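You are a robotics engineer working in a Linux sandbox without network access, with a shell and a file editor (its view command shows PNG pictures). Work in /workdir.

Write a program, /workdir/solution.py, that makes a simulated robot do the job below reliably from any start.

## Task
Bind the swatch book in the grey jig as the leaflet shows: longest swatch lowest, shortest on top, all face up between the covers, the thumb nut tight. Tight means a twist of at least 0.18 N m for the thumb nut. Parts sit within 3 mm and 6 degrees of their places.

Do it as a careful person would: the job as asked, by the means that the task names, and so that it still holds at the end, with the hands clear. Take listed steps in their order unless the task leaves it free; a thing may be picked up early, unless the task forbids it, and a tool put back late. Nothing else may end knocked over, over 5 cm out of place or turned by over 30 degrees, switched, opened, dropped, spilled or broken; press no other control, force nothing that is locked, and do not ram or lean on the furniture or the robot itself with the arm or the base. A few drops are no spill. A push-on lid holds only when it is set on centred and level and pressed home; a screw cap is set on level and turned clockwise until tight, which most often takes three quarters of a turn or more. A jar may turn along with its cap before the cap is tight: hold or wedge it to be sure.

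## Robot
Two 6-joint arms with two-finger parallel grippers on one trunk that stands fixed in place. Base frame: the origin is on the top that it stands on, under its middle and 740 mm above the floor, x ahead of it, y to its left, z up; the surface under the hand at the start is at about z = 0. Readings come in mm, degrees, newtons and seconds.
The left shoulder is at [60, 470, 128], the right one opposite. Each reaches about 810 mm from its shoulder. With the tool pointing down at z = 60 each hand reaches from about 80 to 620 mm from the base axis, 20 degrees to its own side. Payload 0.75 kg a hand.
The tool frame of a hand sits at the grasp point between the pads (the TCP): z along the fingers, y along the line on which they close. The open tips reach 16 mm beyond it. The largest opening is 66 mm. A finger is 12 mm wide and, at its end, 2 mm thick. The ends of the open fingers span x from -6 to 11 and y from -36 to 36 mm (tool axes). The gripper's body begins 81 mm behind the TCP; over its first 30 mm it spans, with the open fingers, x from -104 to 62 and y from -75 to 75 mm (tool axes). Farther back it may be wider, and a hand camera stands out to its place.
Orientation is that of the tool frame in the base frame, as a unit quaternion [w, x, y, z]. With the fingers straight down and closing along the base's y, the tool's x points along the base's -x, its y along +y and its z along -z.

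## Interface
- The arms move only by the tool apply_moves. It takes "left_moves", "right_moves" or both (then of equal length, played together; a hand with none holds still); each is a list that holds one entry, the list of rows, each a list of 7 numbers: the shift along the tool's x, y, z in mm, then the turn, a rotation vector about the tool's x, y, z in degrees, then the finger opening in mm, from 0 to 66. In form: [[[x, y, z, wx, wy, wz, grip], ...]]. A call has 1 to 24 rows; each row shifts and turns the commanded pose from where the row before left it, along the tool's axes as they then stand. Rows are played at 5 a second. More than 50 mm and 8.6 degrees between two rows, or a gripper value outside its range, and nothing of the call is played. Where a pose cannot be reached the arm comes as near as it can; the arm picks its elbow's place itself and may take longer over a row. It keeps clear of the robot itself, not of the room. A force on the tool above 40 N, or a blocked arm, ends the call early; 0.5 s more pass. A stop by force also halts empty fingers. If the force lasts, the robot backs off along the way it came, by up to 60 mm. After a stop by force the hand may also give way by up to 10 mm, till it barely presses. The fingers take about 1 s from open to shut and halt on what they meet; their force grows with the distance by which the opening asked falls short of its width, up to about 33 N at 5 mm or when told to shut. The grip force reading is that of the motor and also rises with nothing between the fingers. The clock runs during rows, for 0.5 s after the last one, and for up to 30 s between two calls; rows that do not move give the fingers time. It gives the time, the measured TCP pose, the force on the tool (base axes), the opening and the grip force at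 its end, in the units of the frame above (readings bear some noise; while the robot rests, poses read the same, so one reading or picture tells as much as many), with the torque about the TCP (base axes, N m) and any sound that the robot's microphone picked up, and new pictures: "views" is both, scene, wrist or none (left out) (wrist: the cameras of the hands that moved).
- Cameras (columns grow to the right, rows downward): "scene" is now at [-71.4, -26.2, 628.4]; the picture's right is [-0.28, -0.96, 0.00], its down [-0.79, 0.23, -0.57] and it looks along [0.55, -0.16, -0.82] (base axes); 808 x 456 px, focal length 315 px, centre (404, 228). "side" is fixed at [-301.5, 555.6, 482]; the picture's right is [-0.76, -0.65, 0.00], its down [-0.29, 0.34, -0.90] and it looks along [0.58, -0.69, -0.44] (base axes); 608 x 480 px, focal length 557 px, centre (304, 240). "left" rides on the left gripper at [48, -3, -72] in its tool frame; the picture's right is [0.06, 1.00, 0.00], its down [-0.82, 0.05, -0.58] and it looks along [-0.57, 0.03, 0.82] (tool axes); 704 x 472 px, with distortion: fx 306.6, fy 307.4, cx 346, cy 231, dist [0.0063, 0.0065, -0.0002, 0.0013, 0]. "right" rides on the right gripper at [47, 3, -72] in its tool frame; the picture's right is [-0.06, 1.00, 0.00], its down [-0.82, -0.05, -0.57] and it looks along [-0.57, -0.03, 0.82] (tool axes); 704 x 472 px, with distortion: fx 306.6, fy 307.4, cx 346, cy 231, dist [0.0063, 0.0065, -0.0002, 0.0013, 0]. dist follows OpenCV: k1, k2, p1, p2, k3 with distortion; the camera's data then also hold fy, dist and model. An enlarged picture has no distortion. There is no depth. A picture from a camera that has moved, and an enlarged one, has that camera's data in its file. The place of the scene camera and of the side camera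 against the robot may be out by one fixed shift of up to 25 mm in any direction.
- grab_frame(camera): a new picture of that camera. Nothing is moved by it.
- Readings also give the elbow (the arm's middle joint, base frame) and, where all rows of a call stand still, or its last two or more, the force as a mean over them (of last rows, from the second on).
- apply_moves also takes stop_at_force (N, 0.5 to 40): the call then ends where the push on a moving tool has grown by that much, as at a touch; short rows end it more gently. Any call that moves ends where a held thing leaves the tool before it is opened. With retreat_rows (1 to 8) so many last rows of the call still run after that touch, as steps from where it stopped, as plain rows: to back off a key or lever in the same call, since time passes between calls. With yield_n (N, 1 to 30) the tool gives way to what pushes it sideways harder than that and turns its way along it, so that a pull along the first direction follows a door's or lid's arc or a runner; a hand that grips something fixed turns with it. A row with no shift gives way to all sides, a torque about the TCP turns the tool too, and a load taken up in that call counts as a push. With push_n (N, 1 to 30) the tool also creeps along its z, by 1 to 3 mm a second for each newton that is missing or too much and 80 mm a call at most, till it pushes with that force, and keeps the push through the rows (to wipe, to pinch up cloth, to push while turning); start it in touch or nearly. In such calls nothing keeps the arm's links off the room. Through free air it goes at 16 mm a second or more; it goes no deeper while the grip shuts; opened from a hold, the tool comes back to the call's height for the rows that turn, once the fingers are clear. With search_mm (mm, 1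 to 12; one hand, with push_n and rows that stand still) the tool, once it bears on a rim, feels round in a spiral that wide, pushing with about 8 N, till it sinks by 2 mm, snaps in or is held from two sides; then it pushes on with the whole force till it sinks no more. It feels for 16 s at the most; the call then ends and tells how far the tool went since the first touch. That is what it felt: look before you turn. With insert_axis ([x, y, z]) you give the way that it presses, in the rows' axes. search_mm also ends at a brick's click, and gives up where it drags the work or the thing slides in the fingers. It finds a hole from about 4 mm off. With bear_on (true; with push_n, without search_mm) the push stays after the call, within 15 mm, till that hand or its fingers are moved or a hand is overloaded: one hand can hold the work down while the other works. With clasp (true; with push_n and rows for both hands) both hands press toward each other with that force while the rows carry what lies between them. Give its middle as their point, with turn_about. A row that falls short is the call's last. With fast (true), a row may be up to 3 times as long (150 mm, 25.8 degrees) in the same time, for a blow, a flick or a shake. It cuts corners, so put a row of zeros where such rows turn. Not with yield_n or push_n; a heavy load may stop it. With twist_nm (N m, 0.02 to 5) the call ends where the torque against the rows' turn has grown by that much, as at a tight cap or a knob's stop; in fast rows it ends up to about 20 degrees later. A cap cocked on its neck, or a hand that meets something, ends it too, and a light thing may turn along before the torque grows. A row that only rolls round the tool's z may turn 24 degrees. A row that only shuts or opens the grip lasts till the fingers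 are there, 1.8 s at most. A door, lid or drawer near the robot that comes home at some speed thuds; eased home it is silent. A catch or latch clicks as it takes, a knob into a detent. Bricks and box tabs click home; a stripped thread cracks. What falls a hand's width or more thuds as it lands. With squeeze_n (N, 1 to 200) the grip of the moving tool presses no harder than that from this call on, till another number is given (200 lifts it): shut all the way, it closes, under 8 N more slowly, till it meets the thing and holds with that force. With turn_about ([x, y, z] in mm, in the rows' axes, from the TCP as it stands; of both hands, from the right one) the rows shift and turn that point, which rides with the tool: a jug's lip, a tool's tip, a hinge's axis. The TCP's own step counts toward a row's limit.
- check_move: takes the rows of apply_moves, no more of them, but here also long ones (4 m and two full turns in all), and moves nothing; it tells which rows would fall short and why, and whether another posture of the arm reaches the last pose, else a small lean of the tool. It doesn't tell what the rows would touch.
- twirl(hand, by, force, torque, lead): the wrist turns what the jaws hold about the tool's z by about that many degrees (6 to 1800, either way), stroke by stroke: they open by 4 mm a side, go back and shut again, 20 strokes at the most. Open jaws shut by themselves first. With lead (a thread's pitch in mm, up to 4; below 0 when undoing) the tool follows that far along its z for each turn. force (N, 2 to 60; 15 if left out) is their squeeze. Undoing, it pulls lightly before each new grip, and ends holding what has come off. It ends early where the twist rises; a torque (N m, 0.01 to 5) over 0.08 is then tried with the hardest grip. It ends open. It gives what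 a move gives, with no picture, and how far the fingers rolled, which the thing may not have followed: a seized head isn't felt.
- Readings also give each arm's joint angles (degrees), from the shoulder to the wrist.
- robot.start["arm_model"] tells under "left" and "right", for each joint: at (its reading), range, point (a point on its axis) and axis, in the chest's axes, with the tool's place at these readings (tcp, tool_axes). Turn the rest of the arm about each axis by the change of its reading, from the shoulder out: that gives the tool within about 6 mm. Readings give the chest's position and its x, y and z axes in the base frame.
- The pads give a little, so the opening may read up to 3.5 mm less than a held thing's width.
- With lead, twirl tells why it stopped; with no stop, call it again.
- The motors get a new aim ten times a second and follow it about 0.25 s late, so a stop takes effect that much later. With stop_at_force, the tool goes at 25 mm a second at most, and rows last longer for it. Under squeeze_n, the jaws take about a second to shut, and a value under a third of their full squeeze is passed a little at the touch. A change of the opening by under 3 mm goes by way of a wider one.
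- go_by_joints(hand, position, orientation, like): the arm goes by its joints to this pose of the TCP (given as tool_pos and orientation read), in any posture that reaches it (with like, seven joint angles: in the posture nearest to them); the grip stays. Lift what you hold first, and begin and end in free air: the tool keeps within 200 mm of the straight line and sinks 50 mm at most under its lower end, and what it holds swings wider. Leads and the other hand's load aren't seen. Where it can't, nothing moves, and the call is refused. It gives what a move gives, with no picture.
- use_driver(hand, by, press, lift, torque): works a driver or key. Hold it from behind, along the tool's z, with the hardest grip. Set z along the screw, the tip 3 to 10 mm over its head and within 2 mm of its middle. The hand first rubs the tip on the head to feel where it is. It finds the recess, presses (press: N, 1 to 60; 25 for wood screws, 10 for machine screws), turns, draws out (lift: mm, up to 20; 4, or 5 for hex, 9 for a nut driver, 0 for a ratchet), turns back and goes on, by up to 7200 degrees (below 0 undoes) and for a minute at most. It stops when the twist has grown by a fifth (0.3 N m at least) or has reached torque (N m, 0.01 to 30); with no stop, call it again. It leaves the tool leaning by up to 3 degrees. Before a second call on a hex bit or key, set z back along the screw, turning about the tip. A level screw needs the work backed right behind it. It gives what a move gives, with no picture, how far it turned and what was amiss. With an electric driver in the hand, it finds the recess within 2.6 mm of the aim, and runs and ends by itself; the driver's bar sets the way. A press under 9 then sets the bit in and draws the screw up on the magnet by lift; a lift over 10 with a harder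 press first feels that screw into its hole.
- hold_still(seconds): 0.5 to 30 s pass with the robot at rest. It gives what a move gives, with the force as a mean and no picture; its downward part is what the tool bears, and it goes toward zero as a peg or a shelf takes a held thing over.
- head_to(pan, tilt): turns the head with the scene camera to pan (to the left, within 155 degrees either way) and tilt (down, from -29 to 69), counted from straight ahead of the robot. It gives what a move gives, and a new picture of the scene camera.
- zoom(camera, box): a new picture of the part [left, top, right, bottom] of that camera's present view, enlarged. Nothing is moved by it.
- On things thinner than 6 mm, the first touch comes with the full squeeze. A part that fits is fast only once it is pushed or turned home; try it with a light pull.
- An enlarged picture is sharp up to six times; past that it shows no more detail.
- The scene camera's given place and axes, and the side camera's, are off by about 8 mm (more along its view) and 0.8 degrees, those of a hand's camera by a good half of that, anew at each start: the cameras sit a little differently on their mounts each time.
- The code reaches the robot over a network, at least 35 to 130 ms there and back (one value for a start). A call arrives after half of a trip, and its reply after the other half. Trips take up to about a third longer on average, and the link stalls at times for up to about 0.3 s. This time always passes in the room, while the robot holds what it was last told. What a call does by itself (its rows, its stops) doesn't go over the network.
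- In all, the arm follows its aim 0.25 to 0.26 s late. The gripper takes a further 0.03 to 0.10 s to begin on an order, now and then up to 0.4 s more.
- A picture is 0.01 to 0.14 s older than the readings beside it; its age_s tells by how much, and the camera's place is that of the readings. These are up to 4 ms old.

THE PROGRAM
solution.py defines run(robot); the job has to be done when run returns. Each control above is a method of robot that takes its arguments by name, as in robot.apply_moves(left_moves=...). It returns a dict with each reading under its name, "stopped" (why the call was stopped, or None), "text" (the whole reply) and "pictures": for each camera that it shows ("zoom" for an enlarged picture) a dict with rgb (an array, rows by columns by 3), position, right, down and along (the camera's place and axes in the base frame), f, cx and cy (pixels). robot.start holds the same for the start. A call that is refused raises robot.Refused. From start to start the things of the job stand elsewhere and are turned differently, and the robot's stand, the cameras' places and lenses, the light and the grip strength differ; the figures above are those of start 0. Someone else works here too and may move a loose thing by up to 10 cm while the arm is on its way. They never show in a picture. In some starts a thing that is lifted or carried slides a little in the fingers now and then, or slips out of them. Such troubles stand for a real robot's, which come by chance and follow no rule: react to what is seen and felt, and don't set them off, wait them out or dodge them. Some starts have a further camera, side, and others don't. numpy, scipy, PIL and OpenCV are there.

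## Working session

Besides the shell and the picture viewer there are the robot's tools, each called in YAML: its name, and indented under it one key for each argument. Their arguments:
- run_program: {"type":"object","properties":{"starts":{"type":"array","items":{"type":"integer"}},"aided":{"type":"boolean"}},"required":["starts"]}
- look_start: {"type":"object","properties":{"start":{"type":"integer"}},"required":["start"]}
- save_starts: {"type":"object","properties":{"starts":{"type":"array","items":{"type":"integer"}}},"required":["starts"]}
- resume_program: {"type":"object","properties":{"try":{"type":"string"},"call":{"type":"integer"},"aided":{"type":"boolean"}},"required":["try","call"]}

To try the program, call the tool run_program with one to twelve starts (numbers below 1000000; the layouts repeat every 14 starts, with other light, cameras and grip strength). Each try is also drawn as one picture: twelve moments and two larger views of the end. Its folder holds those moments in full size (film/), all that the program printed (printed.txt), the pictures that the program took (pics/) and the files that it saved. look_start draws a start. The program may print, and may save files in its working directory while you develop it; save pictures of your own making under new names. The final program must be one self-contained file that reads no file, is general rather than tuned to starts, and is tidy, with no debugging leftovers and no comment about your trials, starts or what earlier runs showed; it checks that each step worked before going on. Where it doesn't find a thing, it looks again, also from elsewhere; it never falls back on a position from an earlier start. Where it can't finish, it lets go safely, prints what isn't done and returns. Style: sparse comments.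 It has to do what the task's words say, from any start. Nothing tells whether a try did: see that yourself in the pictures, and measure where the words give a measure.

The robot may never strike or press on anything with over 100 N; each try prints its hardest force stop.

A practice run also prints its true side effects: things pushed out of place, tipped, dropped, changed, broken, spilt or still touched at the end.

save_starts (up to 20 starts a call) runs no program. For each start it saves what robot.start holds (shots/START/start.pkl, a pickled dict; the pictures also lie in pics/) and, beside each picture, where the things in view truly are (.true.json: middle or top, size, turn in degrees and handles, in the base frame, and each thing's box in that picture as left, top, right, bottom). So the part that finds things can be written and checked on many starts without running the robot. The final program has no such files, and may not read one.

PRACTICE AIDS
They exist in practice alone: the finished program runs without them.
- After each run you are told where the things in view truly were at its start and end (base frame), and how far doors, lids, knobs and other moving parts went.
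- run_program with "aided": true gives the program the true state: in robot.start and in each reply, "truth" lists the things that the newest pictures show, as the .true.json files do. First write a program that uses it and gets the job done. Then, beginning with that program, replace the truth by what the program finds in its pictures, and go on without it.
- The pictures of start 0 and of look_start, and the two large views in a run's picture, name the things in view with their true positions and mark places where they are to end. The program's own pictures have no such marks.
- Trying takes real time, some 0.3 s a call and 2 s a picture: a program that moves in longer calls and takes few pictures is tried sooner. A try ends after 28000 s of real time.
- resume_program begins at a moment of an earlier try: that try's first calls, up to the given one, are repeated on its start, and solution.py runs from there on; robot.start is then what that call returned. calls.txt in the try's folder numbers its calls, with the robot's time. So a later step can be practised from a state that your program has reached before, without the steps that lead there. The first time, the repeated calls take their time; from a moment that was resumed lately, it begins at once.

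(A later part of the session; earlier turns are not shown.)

```bash
cd /workdir; cat dev/src/e_survey.py dev/src/f_hand.py
```

```text
class Plan(Shot):
    """Scene pictures joined into one view straight down, a pixel to the millimetre at the cards' height."""

    NEAR, FAR, WIDE, LEVEL = 40, 660, 660, 20

    def __init__(self, shots):
        eye = shots[0].pose[:3, 3]
        x, y = np.mgrid[self.FAR:self.NEAR:-1, self.WIDE:-self.WIDE:-1]
        ground = np.stack([x, y, np.full(x.shape, self.LEVEL)], -1)
        total, weights = np.zeros(ground.shape), np.full(x.shape + (1,), 1e-6)
        for shot in shots:
            uv = shot.pixels(np.eye(4), ground)
            weight = sample(cv2.distanceTransform(shot.clear, cv2.DIST_L2, 3), uv)[..., None] ** 2
            total, weights = total + weight * sample(shot.rgb, uv), weights + weight
        super().__init__({'rgb': total / weights, 'position': eye, 'f': eye[2] - self.LEVEL,
                          'right': [0, -1, 0], 'down': [-1, 0, 0], 'along': [0, 0, -1],
                          'cx': self.WIDE - eye[1] + 0.5, 'cy': self.FAR - eye[0] + 0.5})
        self.clear &= weights[..., 0] > 1
        self.table = np.median(self.rgb[self.clear > 0], axis=0)
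        self.tint = cv2.GaussianBlur(self.rgb / self.table, (0, 0), 1)

    def place(self, uv, z, yaw=0):
        eye = self.pose[:3, 3]
        level = np.array([self.FAR - uv[1], self.WIDE - uv[0], self.LEVEL])
        return shift(*(eye + (level - eye) * (eye[2] - z) / self.f[0]), yaw)

    def peaks(self, response, count):
        response = (response * self.clear).astype(np.float32)
        v, u = np.nonzero((response == cv2.dilate(response, np.ones((21, 21)))) & (response > 0))
        return [(u[i], v[i]) for i in np.argsort(-response[v, u])[:count]]

    def strips(self, mask, least_width, least_area, z):
        """The middle of each large patch of a mask, once for each way along it."""
        disc = cv2.getStructuringElement(cv2.MORPH_ELLIPSE, (least_width, least_width))
        mask = cv2.morphologyEx((mask * self.clear).astype(np.uint8), cv2.MORPH_CLOSE, np.ones((7, 7)))
        mask = cv2.morphologyEx(mask, cv2.MORPH_OPEN, disc)
        for contour in cv2.findContours(mask, cv2.RETR_EXTERNAL, cv2.CHAIN_APPROX_NONE)[0]:
            if least_area < cv2.contourArea(contour) < 4 * least_area:
                middle, (a, b), angle = cv2.minAreaRect(contour)
                for flip in (0, 180):
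                    yield self.place(middle, z, flip - angle - 90 * (a > b))

    def find_jig(self):
        dark = (self.tint.max(2) < 0.68) & (self.tint.min(2) > 0.65 * self.tint.max(2))
        fits = [locate(self, middle @ shift(70, 0, -10), jig_shape, [12, 8, 12, 0.7, 0.7, 4])
                for middle in self.strips(dark, 61, 16000, 10)]
        return max((fit for fit in fits if fit.support() > 0.7), key=Fit.support, default=None)

    def find_back_cover(self):
        """Poses of the long teal card, first those with a brass post at their head."""
        red, green, blue = np.moveaxis(self.tint, 2, 0)
        teal = (red < 0.62 * np.minimum(green, blue)) & (np.abs(green - blue) < 0.25 * green)
        found = []
        for middle in self.strips(teal, 19, 4300, self.LEVEL):
            fit = locate(self, middle @ inv(BACK.middle), BACK.shape, [6, 6, 3, 12, 2, 3])
            post = [self.colour(fit.pose @ twist([0, 0, 0, roll, 0, 0]), np.outer(range(15, 46, 3), [0, 0, 1]))
                    for roll in range(-45, 46, 3)]
            if fit.support() > 0.55:
                found.append((max(brassiness(colour / self.table) for colour in post), fit.pose))
        return [pose for _, pose in sorted(found, key=lambda item: -item[0])]

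    def card_at(self, spot):
        """Reads the way and length of the card round an eyelet. Returns how sure that is, its pose and its length."""
        xs, yaws, ends = np.arange(HEAD + 3, -190, -1.5), np.arange(0, 360, 2), np.arange(-21, 22, 7)
        ys = np.r_[HALF_WIDTH - 3.5, 3.5 - HALF_WIDTH, HALF_WIDTH + 3.5, -3.5 - HALF_WIDTH, ends]
        origin, grid = self.place(spot, self.LEVEL), block(xs, ys, [0])
        own = self.colour(origin, np.vstack([circle(10, 0), circle(12, 0)]))
        uv = self.pixels(origin, grid @ turn(np.outer(yaws, [0, 0, -1])))
        apart = norm(sample(self.rgb, uv) - own).reshape(len(yaws), len(xs), len(ys))
        other = apart / (apart + 25)
        sides = (other[..., 2:4] - other[..., :2]).sum(2)
        across = other[..., 4:].mean(2)
        step = across[:, 4:] - across[:, :-4]
        merit = (np.cumsum(sides[:, 2:-2] - 0.25, axis=1) + 36 * (step - step[:, :1]))[:, 45:]
        way, end = np.unravel_index(merit.argmax(), merit.shape)
        length = HEAD - xs[end + 47]
        return merit.max() / length ** 0.5, origin @ shift(yaw=yaws[way]), length

    def find_cards(self):
        """Every card with an eyelet, as (length, pose)."""
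        def around(image, inner, outer):
            radius = np.hypot(*np.mgrid[-13:14, -13:14])
            kernel = ((radius >= inner) & (radius <= outer)).astype(np.float32)
            return cv2.filter2D(image, -1, kernel / kernel.sum())

        rim = around(self.tint, 9, 12)
        unevenness = np.sqrt(np.abs(around(self.tint ** 2, 9, 12) - rim ** 2).sum(2))
        response = norm(around(self.tint, 0, 6.5) - rim) / (unevenness + 0.15)
        return [(length, pose) for merit, pose, length in map(self.card_at, self.peaks(response, 24)) if merit > 4]

    def find_nuts(self):
        """Places of round brass things, the likeliest first."""
        brass = np.clip(brassiness(self.tint), 0, 0.75).astype(np.float32)
        radius = np.hypot(*np.mgrid[-26:27, -26:27])
        core, rim = radius < 12, (radius > 21) & (radius < 26)
        response = cv2.filter2D(brass, -1, core / core.sum() - rim / rim.sum())
        return [self.place((u, v), NUT.thickness / 2) @ shift(z=NUT.thickness / 2)
                for u, v in self.peaks(response, 3) if response[v, u] > 0.35]

    def bare_spots(self, part):
        """Places on the table between the arms for a part and the fingers beside it, the barest first."""
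        marks = norm(self.tint - cv2.GaussianBlur(self.tint, (0, 0), 6)) + 0.2 * norm(self.tint - 1)
        marks = np.where(self.clear, marks, 1).astype(np.float32)
        area = block(np.arange(-part.length / 2 - 15, part.length / 2 + 16, 4), np.arange(-44, 45, 4), [0])
        spots = [shift(x, y, 0, yaw) for x in range(100, 361, 15) for y in range(-150, 151, 15)
                 for yaw in range(-80, 81, 20)]
        spots.sort(key=lambda spot: (sample(marks, self.pixels(spot, area)) ** 4).mean())
        return [spot @ inv(part.middle) @ shift(z=part.thickness) for spot in spots]


def brassiness(tint):
    red, green, blue = np.moveaxis(tint, -1, 0)
    return (np.minimum(red, 1.3 * green) - blue) / (np.maximum(red, green) + 0.05)


class Hand(Arm):
    """An arm with its camera. Places are kept as this hand sees them, since each arm reads a little off."""

    def __init__(self, robot, name):
        super().__init__(robot, name)
        self.lens = Shot(robot.start['pictures'][name])
        self.nominal = self.mount = inv(self.read) @ self.lens.pose
        self.offset = np.eye(4)
        self.jig = self.jig_lean = self.pitch = None
        self.part = self.held = None

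    def shot(self, fingers=True, box=None):
        if box is None:
            shot = Shot(self.robot.grab_frame(camera=self.name)['pictures'][self.name])
        else:
            shot = Shot(self.robot.zoom(camera=self.name, box=[int(v) for v in box])['pictures']['zoom'])
        self.read = shot.pose @ inv(self.nominal)
        shot.pose = self.pose @ self.mount
        if fingers:
            hide_fingers(shot, self.pose, self.width + 1)
        return shot

    def close_up(self, place, reach):
        """An enlarged picture of all that lies within reach of a place."""
        centre = act(inv(self.pose @ self.mount), place)
        half = np.clip(reach * self.lens.f[0] / centre[2], 40, 150) * np.array([1.5, 1])
        middle = np.clip(self.lens.project(centre), half, self.lens.rgb.shape[1::-1] - half)
        return self.shot(box=np.r_[middle - half, middle + half])

    def park(self, forward=0):
        spot = shift(300 + forward, 330 * self.side, 260) @ DOWN
        if norm(spot[:3, 3] - self.read[:3, 3]) > 25:
            self.travel(spot, within=20)

    def rise(self, height):
        if self.read[2, 3] < height - 8:
            self.goto(self.within_reach(shift(z=height - self.read[2, 3]) @ self.pose), within=10)

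    def calibrate(self):
        """Finds how the camera really sits from the outline of the fingers."""
        for forward in (0, -70, 50, -35):
            self.park(forward)
            shot = self.shot(fingers=False)
            fit = locate(shot, self.pose, finger_shape(self.width), [6, 4, 6, 0.45, 0.45, 0.45],
                         gaps=(3, 2.5, 2, 1.5, 1, 0.7, 0.5))
            if min(fit.support(0), fit.support(1)) > 0.8:
                self.mount = inv(fit.pose) @ shot.pose
                return
        raise Trouble('the %s camera does not show its fingers' % self.name)

    def level_on(self, seen):
        """Takes a thing that lies level as the measure of the hand's tilt, and returns its place anew."""
        before = self.pose
        self.lean = levelling(seen) @ self.lean
        return self.pose @ inv(before) @ seen

    def fit_jig(self, shot, spread):
        fit = Fit(shot, self.jig, jig_shape, np.minimum(spread, [1.5, 1.5, 1.5, 0.5, 0.5, 0.5]))
        if max(spread) > 4 or min(fit.support(), fit.support(1)) < 0.9:
            fit = max(fit, locate(shot, self.jig, jig_shape, spread), key=lambda fit: fit.support() + fit.support(1))
        return fit

    def see_jig(self, shot, spread):
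        fit = self.fit_jig(shot, spread)
        if fit.support() < 0.6:
            raise Trouble('the %s camera does not show the jig' % self.name)
        self.jig, self.jig_lean = self.level_on(fit.pose), self.lean
        shot.pose = self.pose @ self.mount

    def see(self, part, guess, spread, shot=None):
        shot = self.close_up(guess[:3, 3], 25 + 2 * spread[0]) if part.close_up else shot or self.shot()
        fit = part.find(shot, guess, spread)
        if not part.shown_by(fit):
            raise Trouble('the %s is not where it was' % part.name)
        return fit

    def holds(self, part):
        return part.width - 5 < self.width < part.width + 3 and self.grip < self.width

    def see_held(self, spread):
        """Measures how the held part sits in the fingers, and returns the picture."""
        if not self.holds(self.part):
            raise Trouble('the %s has slipped out' % self.part.name)
        shot = self.shot()
        try:
            fit = self.see(self.part, self.pose @ self.held, spread, shot)
        except Trouble:
            fit = self.see(self.part, self.pose @ self.held, [8, 2, 7, 3, 8, 2], shot)
        self.held = inv(self.pose) @ fit.pose
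        return shot

    def seize(self, part, pose, pitch=0):
        """Comes down on a part by sight and shuts the fingers on it."""
        grasp = part.grasp(pitch, np.clip(pose[2, 3] - part.thickness - 5, 0, 1.5))
        self.travel(pose @ shift(z=30) @ grasp, within=3)
        pose = self.see(part, pose, [4, 4, 4, 1.5, 1.5, 1.5]).pose
        if part is not NUT and tilt_of(pose) < 3:
            pose = self.level_on(pose)
        self.grip = min(part.width + 18, 66)
        self.move(pose @ shift(z=17) @ grasp)
        self.sink(pose @ shift(z=10) @ grasp, within=2)
        pose = self.see(part, pose, [1.5, 1.5, 1.5, 0.7, 0.7, 0.7]).pose
        self.sink(pose @ grasp, (0, 0, FINGER_TIP), press=7)
        self.part, self.held = part, inv(self.pose) @ pose
        self.set_grip(0)
        if not self.holds(part):
            raise Trouble('the fingers missed the %s' % part.name)

    def let_go(self):
        self.set_grip(66)
        self.part = self.held = None
```

```bash
cd /workdir; cat dev/src/g_job.py; cat dev/h.py; cat dev/mk.py; cat dev/e7.py
```

```text
class Binder:
    STAND_OFF, CRUISE = 46, 105

    def __init__(self, robot):
        self.robot = robot
        self.hands = [Hand(robot, 'left'), Hand(robot, 'right')]
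        self.jig = self.plan = self.cards = None
        self.camera_lift = 0
        self.post = np.zeros(2)
        self.height = RAIL_TOP

    def survey(self, forward=0):
        for hand in self.hands:
            hand.park(forward)
        scene = Shot(self.robot.head_to(pan=0, tilt=52)['pictures']['scene'])
        shots = []
        for xs in ((40, 370), (300, 660)):
            for ys in ((-640, 30), (-30, 640)):
                uv = scene.pixels(np.eye(4), block(xs, ys, [Plan.LEVEL]))
                box = np.r_[np.maximum(uv.min(0), 0), np.minimum(uv.max(0), scene.rgb.shape[1::-1])]
                shots.append(Shot(self.robot.zoom(camera='scene', box=[int(v) for v in box])['pictures']['zoom']))
        if self.jig is None:
            fit = Plan(shots).find_jig()
            if fit is None:
                raise Trouble('the jig is not to be seen')
            self.jig, self.camera_lift = shift(*fit.pose[:2, 3], 0, yaw_of(fit.pose)), -fit.pose[2, 3]
        for shot in shots:
            shot.pose[2, 3] += self.camera_lift
        self.plan = Plan(shots)
        self.cards = self.plan.find_cards()

    def prepare(self):
        for hand in self.hands:
            hand.calibrate()
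        self.survey()
        for hand in self.hands:
            self.call_on(hand)
            hand.jig = self.jig
            hand.travel(hand.within_reach(self.jig @ shift(-120, 0, 130) @ DOWN))
            hand.see_jig(hand.shot(), [20, 20, 10, 2.5, 2.5, 3])
            hand.offset = shift(*(hand.jig[:3, 3] - self.jig[:3, 3]))
            hand.pitch = next((pitch for pitch, least in ((0, 42), (10, 42), (20, 28))
                               if self.ease_at_jig(hand, CARDS[1], pitch) > least), None)
            if hand.pitch is not None:
                hand.travel(self.stand_off(hand, CARDS[1], hand.pitch), within=3)
                hand.see_jig(hand.shot(), [6, 6, 6, 1, 1, 1])

    def call_on(self, hand):
        for other in self.hands:
            if other is not hand:
                other.park()

    def whereabouts(self, part):
        if part is BACK:
            return self.plan.find_back_cover()
        if part is NUT:
            return self.plan.find_nuts()
        likely = sorted(self.cards, key=lambda card: abs(card[0] - part.length))
        return [pose for length, pose in likely[:3]
                if abs(length - part.length) < 18 and norm(pose[:2, 3] - self.jig[:2, 3]) > 45]

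    def facing(self, hand, part, pose):
        """The nut is round: the hand takes it so that its body points away from the back of the table."""
        if part is not NUT:
            return pose
        return shift(*pose[:3, 3], hand.side * np.interp(pose[0, 3], [250, 420], [-60, 70]))

    def ease_at(self, hand, part, pose, pitch=0):
        tool = self.facing(hand, part, hand.offset @ pose) @ part.grasp(pitch)
        return hand.ease(tool, shift(z=80) @ tool)

    def ease_at_jig(self, hand, part, pitch):
        return hand.ease(*(hand.jig @ shift(z=z) @ part.grasp(pitch) for z in (RAIL_TOP, POST_TOP + 25)))

    def way_for(self, part, pose):
        """The hand and pitch to take a part with, and whether that hand reaches the jig with it too."""
        def ease(hand):
            if hand.pitch is None:
                return 0
            return min(self.ease_at(hand, part, pose, hand.pitch), self.ease_at_jig(hand, part, hand.pitch))

        hand = max(self.hands, key=ease)
        if ease(hand) > 24:
            return hand, 0 if part is NUT else hand.pitch, True
        return max(self.hands, key=lambda hand: self.ease_at(hand, part, pose)), 0, False

    def stand_off(self, hand, part, pitch):
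        return hand.jig @ shift(-self.STAND_OFF, 0, POST_TOP + part.thickness) @ part.grasp(pitch)

    def fetch(self, part, guess):
        """Picks a part up. Returns the hand, and its pitch if it can go on to the jig."""
        hand, pitch, direct = self.way_for(part, guess)
        self.call_on(hand)
        guess = self.facing(hand, part, hand.offset @ guess)
        hand.travel(hand.within_reach(levelled(guess) @ part.lookout))
        fit = hand.see(part, guess, [18, 18, 5 if part is NUT else 10, 2.5, 2.5, 4])
        if part is not NUT and not part.is_whole_in(fit):
            raise Trouble('this is not the %s' % part.name)
        pose = hand.level_on(fit.pose) if part is not NUT and tilt_of(fit.pose) < 4 else fit.pose
        hand.seize(part, pose, pitch)
        hand.rise(self.CRUISE)
        return hand, pitch if direct else None

    def set_aside(self, hand):
        """Lays the held part on the bare table where the hand nearer the jig can take it. Returns that place."""
        part = hand.part
        binder = max(self.hands, key=lambda other: other.side * self.jig[1, 3])
        for spot in self.plan.bare_spots(part)[:600]:
            if min(self.ease_at(other, part, spot) for other in (hand, binder)) > 30:
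                break
        else:
            raise Trouble('there is no room to lay the %s down' % part.name)
        hand.see_held([2, 2, 2, 2, 3, 1.5])
        tool = self.facing(hand, part, hand.offset @ spot) @ inv(hand.held)
        hand.travel(shift(z=60) @ tool)
        hand.goto(shift(z=12) @ tool, within=3)
        hand.move(shift(z=0 if part is NUT else 2) @ tool, step=10)
        hand.let_go()
        hand.rise(self.CRUISE)
        return spot

    def carrying(self, hand, x, y, bottom):
        """The tool's pose that holds the part level with its underside at this height."""
        return hand.jig @ shift(x, y, bottom + hand.part.thickness) @ inv(hand.held)

    def line_up(self, hand, x, y, bottom):
        """Holds the part level at this place, measuring it anew after each correction. Returns the last picture."""
        hand.lean = hand.jig_lean
        if hand.miss(self.carrying(hand, x, y, bottom)) > 60:
            hand.travel(self.carrying(hand, x, y, max(bottom, POST_TOP + 16)))
        for _ in range(4):
            hand.goto(self.carrying(hand, x, y, bottom))
            shot = hand.see_held([3, 1, 2, 2, 3, 1])
            if hand.miss(self.carrying(hand, x, y, bottom)) < 3.5:
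                break
        return shot

    def sight(self, hand):
        """Holds the part just short of the post and measures the two in one picture."""
        shot = self.line_up(hand, -self.STAND_OFF, 0, POST_TOP)
        shot.hide(hand.pose @ hand.held, hand.part.solid)
        fit = hand.fit_jig(shot, [4, 4, 4, 0.4, 0.4, 0.4])
        if fit.support() > 0.6:
            hand.jig = fit.pose
        self.see_post(hand, shot)

    def see_post(self, hand, shot):
        fit = locate(shot, hand.jig @ shift(*self.post / 2, POST_TOP), tip_shape, [2.5, 2, 0, 0, 0, 0],
                     gaps=(1.5, 1, 0.7, 0.5), count=400)
        if fit.support() > 0.75 and fit.outline.seen.mean() > 0.45:
            self.post = (inv(hand.jig) @ fit.pose)[:2, 3]

    def carried(self, hand):
        """Where the middle of the underside of the held part's hole is, in the jig's frame."""
        return act(inv(hand.jig) @ hand.pose @ hand.held, [0, 0, -hand.part.thickness])

    def bring_down(self, hand, place, bottom, **options):
        hole = act(hand.held, [0, 0, -hand.part.thickness])
        return hand.sink(self.carrying(hand, *place, bottom), hole, **options)

    def hover(self, hand):
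        """Holds the part's hole right over the post's tip."""
        self.sight(hand)
        hand.goto(*(self.carrying(hand, x, self.post[1], POST_TOP + 18) for x in (-self.STAND_OFF, self.post[0])), within=4)
        hand.see_held([1, 0.5, 1, 0.7, 1.5, 0.7])
        self.bring_down(hand, self.post, POST_TOP + 4, within=0.6)

    def thread(self, hand):
        """Brings the held card's hole down over the post's tip."""
        for _ in range(5):
            self.hover(hand)
            self.bring_down(hand, self.post, POST_TOP - 7, within=3)
            hand.see_held([1, 0.5, 2.5, 1, 4, 1])
            if self.carried(hand)[2] < POST_TOP - 2.5:
                return
            hand.goto(*(self.carrying(hand, x, 0, POST_TOP + 14) for x in (0, -self.STAND_OFF)), within=6)
        raise Trouble('the %s does not go onto the post' % hand.part.name)

    def lower(self, hand):
        """Takes the held card down between the walls until the fingertips almost touch the pile, and lets go."""
        card = hand.part
        for back in (0.7, 1.7, 0, 2.5):
            overhang = -act(inv(hand.held), TIPS)[:, 2].min() - card.thickness
            floor = self.height + (1 if card is BACK else np.clip(overhang + 1, 1.5, 5 if card is not CARDS[-1] else 3))
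            self.bring_down(hand, [-back, 0], floor, within=1.5, press=7)
            hand.see_held([1, 0.5, 2.5, 1, 4, 1])
            if self.carried(hand)[2] < min(floor + 3, WALL_TOP - 0.5):
                break
            hand.move(self.carrying(hand, -back, 0, self.carried(hand)[2] + 4), step=8, learn=False)
        hand.let_go()

    def inspect(self, hand, card, pitch):
        """The pose in the jig of the card that was put in last."""
        hand.rise(self.CRUISE - 10)
        hand.goto(self.stand_off(hand, card, pitch))
        shot = hand.shot()
        hand.see_jig(shot, [3, 3, 3, 0.5, 0.5, 0.5])
        fit = hand.see(card, hand.jig @ shift(z=self.height + card.thickness), [1.5, 1.5, 3, 1, 2, 1.5], shot)
        self.see_post(hand, shot)
        return inv(hand.jig) @ fit.pose

    def lay(self, hand, pitch):
        card = hand.part
        if card is BACK:
            self.line_up(hand, -10, 0, POST_TOP + 30)
            self.bring_down(hand, [-0.7, 0], POST_TOP - 5)
        else:
            self.thread(hand)
        for _ in range(4):
            self.lower(hand)
            pose = self.inspect(hand, card, pitch)
            astray = max(norm(act(pose, [x, 0, 0])[:2] - [x, 0]) for x in (0, card.middle[0, 3]))
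            if astray < 2.2 and abs(pose[2, 3] - card.thickness - self.height) < 2 and tilt_of(pose) < 2:
                self.height += card.thickness + 0.17
                return
            hand.seize(card, hand.jig @ pose, pitch)
            hand.move(self.carrying(hand, -0.7, 0, min(self.carried(hand)[2] + 10, POST_TOP - 8)), step=8)
        raise Trouble('the %s does not lie square' % card.name)

    def screw(self, hand):
        self.hover(hand)
        self.bring_down(hand, self.post, POST_TOP - 7, within=3, press=7)
        hand.see_held([1, 0.5, 2.5, 1, 4, 1])
        for _ in range(2):
            hand.take(self.robot.twirl(hand=hand.name, by=720, force=20, lead=1.0))
            hand.resume()
            hand.grip = 40
            hand.see(NUT, hand.pose @ hand.held, [2, 2, 3, 1, 1, 0])
        hand.rise(130)

    def add(self, part):
        places = self.whereabouts(part)
        for _ in range(8):
            try:
                if not places:
                    self.survey()
                    places = self.whereabouts(part)
                if places:
                    hand, pitch = self.fetch(part, places.pop(0))
                    if pitch is None:
                        places = [self.set_aside(hand)]
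                    elif part is NUT:
                        return self.screw(hand)
                    else:
                        return self.lay(hand, pitch)
            except Trouble as trouble:
                print('Trying again:', trouble)
                if any(hand.part for hand in self.hands):
                    raise
        raise Trouble('the %s could not be put in' % part.name)


def run(robot):
    binder = Binder(robot)
    binder.prepare()
    for part in CARDS + [NUT]:
        binder.add(part)
import pickle, sys, time, traceback
np.set_printoptions(precision=1, suppress=True, linewidth=200)
LOG, SHOTS, FITS, JOINTS, STATES = [], [], [], [], {}
def log(*a): LOG.append(' '.join(str(x) for x in a))
def caller():
    f, names = sys._getframe(2), []
    while f and len(names) < 2:
        if f.f_code.co_name not in ('locate', 'find', 'sink', 'bring_down', 'see', '<listcomp>', 'wrapped', '<genexpr>'): names.append(f.f_code.co_name)
        f = f.f_back
    return '/'.join(names[::-1])
_fit = Fit.__init__
BINDER = []
def fit_init(self, shot, guess, shape, spread, start=None):
    _fit(self, shot, guess, shape, spread, start)
    if not hasattr(shot, 'index'):
        shot.index = len(SHOTS)
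        SHOTS.append(cv2.imencode('.png', shot.rgb.clip(0, 255).astype(np.uint8), [cv2.IMWRITE_PNG_COMPRESSION, 1])[1])
    what = getattr(getattr(shape, '__self__', None), 'name', shape.__name__)
    meta = dict(pose=shot.pose.copy(), f=shot.f, centre=shot.centre, dist=shot.dist, clear=np.packbits(shot.clear), size=shot.clear.shape)
    FITS.append((caller(), what, shot.index, meta, guess, spread, self.pose))
    if 'find_' not in caller(): log('  #%d' % (len(FITS) - 1), caller(), what, untwist(self.pose), 'd', untwist(inv(guess) @ self.pose), 'sup', [round(float(self.support(p)), 2) for p in np.unique(self.outline.parts)])
Fit.__init__ = fit_init
CALLS = [0]
class Counting:
    def __init__(self, robot): self._r = robot
    def __getattr__(self, name):
        v = getattr(self._r, name)
        if not callable(v) or name == 'Refused': return v
        def wrapped(**k):
            CALLS[0] += 1
            r = v(**k)
            if r.get('stopped'): log('  STOPPED', name, r['stopped'])
            if name not in ('apply_moves', 'grab_frame', 'zoom', 'head_to'): log('  ', name, k, r['text'][-300:].replace('\n', ' | '))
            elif 'sound' in r['text'] or 'heard' in r['text']: log('  SOUND', [l for l in r['text'].split('\n') if 'sound' in l or 'heard' in l])
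            return r
        return wrapped
_move = Arm.move
def move(self, *targets, **k):
    q0, aim0, sag0 = self.q.copy(), self.aim.copy(), self.sag.copy()
    ok = _move(self, *targets, **k)
    JOINTS.append((self.name, caller(), self.part is not None, q0, aim0, sag0, self.joints_for(targets[-1], margin=-9), self.aim.copy(), self.q.copy(), self.reply['t'], self.reply[self.name + '_wrist_force']))
    if k.get('step', 35) < 20 or not ok:
        extra = ''
        if self.part is not None: extra = 'part %s' % untwist(inv(self.jig) @ self.pose @ self.held)
        log('    mv', caller(), 'miss', (self.pose[:3, 3] - targets[-1][:3, 3]), 'F', self.reply[self.name + '_wrist_force'], 'w', self.width, extra)
    return ok
Arm.move = move
_sink = Arm.sink
def sink(self, target, point=(0, 0, 0), **k):
    steps, play = [], self.play
    def rec(rows, **o):
        r = play(rows, **o); steps.append(act(self.pose, point) - act(target, point)); return r
    self.play = rec
    steps.append(act(self.pose, point) - act(target, point))
    try: ok = _sink(self, target, point, **k)
    finally: del self.play
    log('    sink', caller(), ok, ' '.join('%.1f,%.1f,%.1f' % tuple(e) for e in steps), 'rot', untwist(self.pose @ inv(target))[3:], 'F', self.reply[self.name + '_wrist_force'], 'elbow %.0f' % self.q[2])
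    return ok
Arm.sink = sink
def traced(cls, name):
    inner = getattr(cls, name)
    def wrapped(self, *a, **k):
        log('%s %s call %d t %.0f' % (name, [getattr(x, 'name', '') for x in (self, *a) if hasattr(x, 'name')], CALLS[0], max(h.reply['t'] for h in BINDER[0].hands)))
        if name in ('add', 'screw', 'finish'):
            STATES[CALLS[0]] = pickle.dumps(({n: v for n, v in vars(self).items() if n not in ('robot', 'hands', 'plan', 'acquainted')},
                                             [{n: getattr(v, 'name', v) if n == 'part' else v for n, v in vars(h).items() if n not in ('robot', 'reply', 'lens')} for h in self.hands]))
        try: r = inner(self, *a, **k)
        except Trouble as t:
            log('TROUBLE in', name, t); raise
        if name == 'inspect': log('   IN JIG', untwist(r), 'want z', self.height + a[1].thickness, 'post', self.post)
        if name == 'way_for': log('   way', r[0].name, r[1:])
        return r
    setattr(cls, name, wrapped)
for n in ('survey', 'add', 'way_for', 'set_aside', 'sight', 'lower', 'inspect', 'screw', 'recover', 'finish'):
    if hasattr(Binder, n): traced(Binder, n)
traced(Hand, 'seize')
_init = Binder.__init__
def init(self, robot): _init(self, robot); BINDER[:] = [self]
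Binder.__init__ = init
_run = run
def run(robot):
    t0 = time.time()
    try: (globals().get('experiment') or _run)(Counting(robot))
    except Exception:
        log(traceback.format_exc()); print(traceback.format_exc()[-200:])
    finally:
        log('END real %.0f calls %d' % (time.time() - t0, CALLS[0]))
        open('log.txt', 'w').write('\n'.join(LOG)); pickle.dump((SHOTS, FITS), open('rec.pkl', 'wb')); pickle.dump((JOINTS, STATES), open('more.pkl', 'wb'))

def restore(robot, blob):
    mine, hands = pickle.loads(blob)
    b = Binder.__new__(Binder); vars(b).update(mine); b.robot, b.plan, b.hands = robot, None, []
    for v in hands:
        h = Hand.__new__(Hand); vars(h).update(v); h.robot = robot; h.reply = {'t': 0}; h.lens = Shot(dict(rgb=np.zeros((472, 704, 3)), f=306.6, cx=346, cy=231, right=[1, 0, 0], down=[0, 1, 0], along=[0, 0, 1], position=[0, 0, 0]))
        h.part = {p.name: p for p in CARDS + [NUT]}.get(h.part); b.hands.append(h)
    BINDER[:] = [b]
    return b
"""mk.py RUN CALL exp.py : solution.py = core + harness + state + experiment"""
import sys,pickle,subprocess,base64,zlib
sys.path.insert(0,'/workdir/dev')
subprocess.run(['python3','/workdir/dev/build.py'])
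from dbg import rundir
_,S=pickle.load(open(rundir(sys.argv[1])+'/more.pkl','rb'))
call=int(sys.argv[2])
if call not in S: print(sorted(S)); sys.exit(1)
open('/tmp/state.py','w').write("import base64,zlib\nBLOB=zlib.decompress(base64.b64decode(%r))\n"%base64.b64encode(zlib.compress(S[call])))
subprocess.run(['python3','/workdir/dev/build.py','/workdir/dev/h.py','/tmp/state.py',sys.argv[3]])
def experiment(robot):
    b = restore(robot, BLOB); h = b.hands[1]; out = []
    def state(tag):
        r = robot.grab_frame(camera=h.name); t = {x['name']: x for x in r['truth']}
        log('  ', tag, 'tool', untwist(inv(h.jig) @ h.pose @ DOWN), 'F', h.reply['right_wrist_force'], 'Mz', h.reply['right_moment'][2], 'w', h.width,
            [(*map(int, t[k]['centre']), int(t[k]['yaw']), t[k]['tilt']) for k in ('thumb nut', 'front cover', 'back cover') if k in t])
    h, _ = b.fetch(NUT, shift(466, -336, 15) @ inv(h.offset))
    b.hover(h)
    b.bring_down(h, b.post, POST_TOP - 7, within=3, press=5)
    h.see_held([1, 0.5, 2.5, 1, 4, 1]); log('carried', b.carried(h), 'held', untwist(h.held)); state('on')
    if b.carried(h)[2] > 72: return
    nut = h.pose @ h.held
    for k in range(10):
        ok = h.roll(h.roll_left(1), step=14, twist_nm=0.1); state('turned %d call %d' % (k, CALLS[0]))
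        if not ok: break
        h.set_grip(44)
        log('   nut', untwist(inv(h.jig) @ h.see(NUT, nut, [2, 2, 3]).pose)[:3])
        h.roll(-h.roll_left(-1))
        nut = h.see(NUT, nut, [2, 2, 3]).pose
        log('   nut', untwist(inv(h.jig) @ nut)[:3])
        h.set_grip(0); state('shut')
    if not ok:
        for k in range(14):
            if h.roll_left(1) < 5: break
            ok = h.roll(4, step=2); state('more %d' % k)
            if abs(h.reply['right_moment'][2]) > 0.45: break
    h.let_go(); state('end'); h.rise(130); state('end')
```

```bash
cd /workdir; ls runs; cat dev/e8.py; cat dev/dbg.py dev/v.py; tail -40 runs/021_start4/log.txt 2>/dev/null | cut -c1-330; ls runs/02*
```

```text
002_start3
003_start3
003_start5
004_start3
005_start17
005_start17_fit.pkl
005_start3
005_start3_fit.pkl
007_start0
007_start1
007_start2
007_start3
007_start4
007_start5
007_start6
008_start4
008_start9
009_start4
010_start0
011_start3
012_start3
013_start3
014_start4
015_start4
016_start4
017_start17
017_start4
018_start4
019_start4
020_start4
021_start4
022_start4
jigfits.pkl
jigs.pkl
jigviews.pkl
import pickle
def run(robot):
    out=[]
    h=Hand(robot,'right'); h.park(); Hand(robot,'left').park()
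    def rec(tag):
        r=h.reply; out.append((tag,r['t'],np.array(r['right_joint angles'])[Arm.JOINTS],h.q.copy(),h.read.copy(),r.get('right_mean force',r['right_wrist_force']),r['right_moment'],h.aim.copy()))
    T=shift(372,-44,110)@DOWN
    h.travel(shift(z=30)@T); h.move(T); rec('start')
    def step(dq,tag,n,still=3):
        for i in range(n):
            h.play(h.rows_to(h.aim+dq)+h.pause(still)); rec(tag)
    e=np.eye(6)
    step(0*e[0],'wait',4)
    step(1e-4*e[4],'tiny',8)
    step(0.04*e[4],'pitch+',16)
    step(-0.04*e[4],'pitch-',16)
    step(0.06*e[3],'yaw+',12)
    step(-0.06*e[3],'yaw-',12)
    step(0.1*e[2],'elb+',16)
    step(-0.1*e[2],'elb-',16)
    step(0.15*e[1],'sh+',14)
    step(-0.15*e[1],'sh-',14)
    pickle.dump(out,open('out.pkl','wb'))
import sys,pickle,json,glob,os,time; sys.path.insert(0,'/workdir/dev')
from S import *
np.set_printoptions(precision=2,suppress=True,linewidth=200)
def tool_of(r,n):
    w,x,y,z=r[n+'_orientation']; return frame(Rotation.from_quat([x,y,z,w]).as_matrix(),r[n+'_tool_pos'])
def overlay(fits,sc=1,crop=None,label=''):
    fits=fits if isinstance(fits,(list,tuple)) else [fits]
    sh=fits[0].shot; im=sh.rgb.copy(); im[sh.clear==0]=im[sh.clear==0]*.7+[0,0,50]
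    im=cv2.resize(im.clip(0,255).astype(np.uint8),None,fx=sc,fy=sc,interpolation=cv2.INTER_CUBIC)
    for f in fits:
        for u,h in zip(sh.pixels(f.pose,f.outline.points),f.hits):
            if np.abs(u).max()<4000: cv2.circle(im,tuple(int(round(((x+.5)*sc-.5)*16)) for x in u),16,(0,255,0) if h else (255,0,0),-1,cv2.LINE_AA,4)
    if crop: im=im[int(crop[1]*sc):int(crop[3]*sc),int(crop[0]*sc):int(crop[2]*sc)].copy()
    cv2.putText(im,label,(4,16),0,.55,(255,0,255),2)
    return im
def sheet(ims,cols,out='/workdir/pics/m.png',width=1560):
    h=max(i.shape[0] for i in ims); w=max(i.shape[1] for i in ims); rows=-(-len(ims)//cols)
    W=np.zeros((rows*h,cols*w,3),np.uint8)
    for k,i in enumerate(ims): W[k//cols*h:k//cols*h+i.shape[0],k%cols*w:k%cols*w+i.shape[1]]=i
    if W.shape[1]>width: W=cv2.resize(W,None,fx=width/W.shape[1],fy=width/W.shape[1],interpolation=cv2.INTER_AREA)
    cv2.imwrite(out,W[...,::-1])
def starts(): return sorted(map(int,os.listdir('/workdir/shots')))
def start(s): return pickle.load(open(f'/workdir/shots/{s}/start.pkl','rb'))
def truth(s):
    T={}
    for f in glob.glob(f'/workdir/shots/{s}/pics/*.true.json'):
        j=json.load(open(f)); j=j if isinstance(j,list) else j.get('things',j)
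        for t in j: T.setdefault(t['name'],t)
    return T
def recs(run):
    out=[]
    for tag,rgb,v,poses in pickle.load(open(f'/workdir/runs/{run}/rec.pkl','rb')):
        sh=Shot.__new__(Shot); vars(sh).update(v); sh.foreign=None; sh.rgb=rgb.astype(np.float32); out.append((tag,sh,poses))
    return out
def raw(sh,label='',crop=None,sc=1):
    im=sh.rgb.astype(np.uint8)
    if crop: im=im[crop[1]:crop[3],crop[0]:crop[2]]
    im=cv2.resize(im,None,fx=sc,fy=sc,interpolation=cv2.INTER_CUBIC).copy(); cv2.putText(im,label,(4,16),0,.55,(255,0,255),2); return im

def rundir(run): return sorted(glob.glob(f'/workdir/runs/{run}*'))[0] if not os.path.isdir(f'/workdir/runs/{run}') else f'/workdir/runs/{run}'
class Rec:
    def __init__(self,run): self.shots,self.fits=pickle.load(open(rundir(run)+'/rec.pkl','rb'))
    def shot(self,i):
        tag,what,k,m,guess,spread,pose=self.fits[i]
        sh=Shot.__new__(Shot); sh.rgb=cv2.imdecode(self.shots[k],1).astype(np.float32); vars(sh).update(m); sh.foreign=None; sh.clear=np.unpackbits(m['clear'])[:m['size'][0]*m['size'][1]].reshape(m['size']); return sh
    def shape(self,i):
        w=self.fits[i][1]
        return {p.name:p.shape for p in CARDS+[NUT]}.get(w) or globals().get(w) or finger_shape(66)
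    def show(self,i,sc=1,crop=None):
        tag,what,k,m,guess,spread,pose=self.fits[i]
        f=Fit(self.shot(i),pose,self.shape(i),[0]*6); return overlay(f,sc,crop,f'{i} {tag} {what}')
from dbg import *
r=Rec(sys.argv[1]); ims=[r.show(int(i)) for i in sys.argv[2:]]; sheet(ims,2 if len(ims)<=4 else 3)
way_for ['thumb nut'] call 0 t 0
   way right (0, True)
  #0 experiment/fetch thumb nut [ 467.9 -335.4   17.4    0.     0.   -70.3] d [-0.1 -0.   0.2  0.  -0.  -0.3] sup [0.69, 0.95]
seize ['right', 'thumb nut'] call 2 t 768
  #1 fetch/seize thumb nut [ 468.1 -334.1   16.3   -0.    -0.   -70.2] d [-0.1  0.   0.3  0.  -0.  -0. ] sup [0.78, 0.94]
    sink fetch/seize True -0.5,0.3,6.5 -0.4,-0.0,3.4 0.4,-0.7,0.8 rot [-0.1 -0.2  0.2] F [0.1, -0.6, 1.1] elbow 99
  #2 fetch/seize thumb nut [ 467.9 -333.5   16.5   -0.    -0.   -70.2] d [-0.   0.   0.   0.  -0.  -0.1] sup [0.97, 0.86]
    sink fetch/seize True 0.8,-2.2,10.8 1.1,-0.2,5.1 -0.5,1.1,1.3 -1.2,0.4,-0.8 -0.6,-0.1,-1.0 rot [ 0.1  0.4 -0.1] F [-3.1, -1.1, 1.1] elbow 100
sight ['right'] call 14 t 786
  #3 line_up/see_held thumb nut [325.  -44.1  90.    0.2  -0.1  -2.5] d [ 0.   0.  -0.1  0.  -0.   0. ] sup [0.9, 0.89]
  #4 sight/fit_jig jig_shape [372.9 -45.3   0.7  -0.   -0.   -1.9] d [ 0.7  0.9 -0.  -0.  -0.  -0. ] sup [1.0, 1.0]
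  #5 sight/see_post tip_shape [372.3 -44.8  75.7  -0.   -0.   -1.9] d [-0.3  0.4 -0.  -0.   0.   0. ] sup [0.81]
  #6 hover/see_held thumb nut [370.  -44.1 108.2   0.1   0.1  -2.3] d [ 0.   0.  -0.   0.  -0.   0.2] sup [1.0, 0.82]
    sink experiment/hover True -2.3,0.8,13.5 0.2,0.1,8.0 0.2,0.7,5.1 -0.1,-0.7,-0.7 -0.7,-1.8,-3.0 0.2,-1.1,-3.0 0.6,-0.5,-2.9 rot [-0.4 -0.4 -0.4] F [-3.6, -3.6, -0.3] elbow 61
    sink run/experiment False 0.6,-0.5,8.1 0.5,1.2,8.1 1.0,1.6,7.9 1.4,1.3,7.9 rot [-0.  -0.2 -0. ] F [-3.0, -3.2, 2.5] elbow 61
  #7 experiment/see_held thumb nut [374.4 -42.7  91.4   0.   -0.2  -2.4] d [ 0.  0. -0.  0. -0. -0.] sup [0.98, 0.87]
carried [ 1.4  2.6 75.7] held [  1.9  -0.    4.3   0.2 179.8  -0.4]
   on tool [ 3.3  2.7 95.  -0.2  0.  -0.1] F [-3.0, -3.2, 2.5] Mz -0.05 w 24.6 [(377, -49, 82, -30, 1), (351, -49, 61, -90, 0), (297, -49, 47, -90, 0)]
END real 54 calls 33
runs/020_start4:
calls.txt
film
film.png
log.txt
more.pkl
pics
printed.txt
rec.pkl
solution.py

runs/021_start4:
calls.txt
film
film.png
log.txt
more.pkl
pics
printed.txt
rec.pkl
solution.py

runs/022_start4:
calls.txt
film
film.png
out.pkl
pics
printed.txt
solution.py
```

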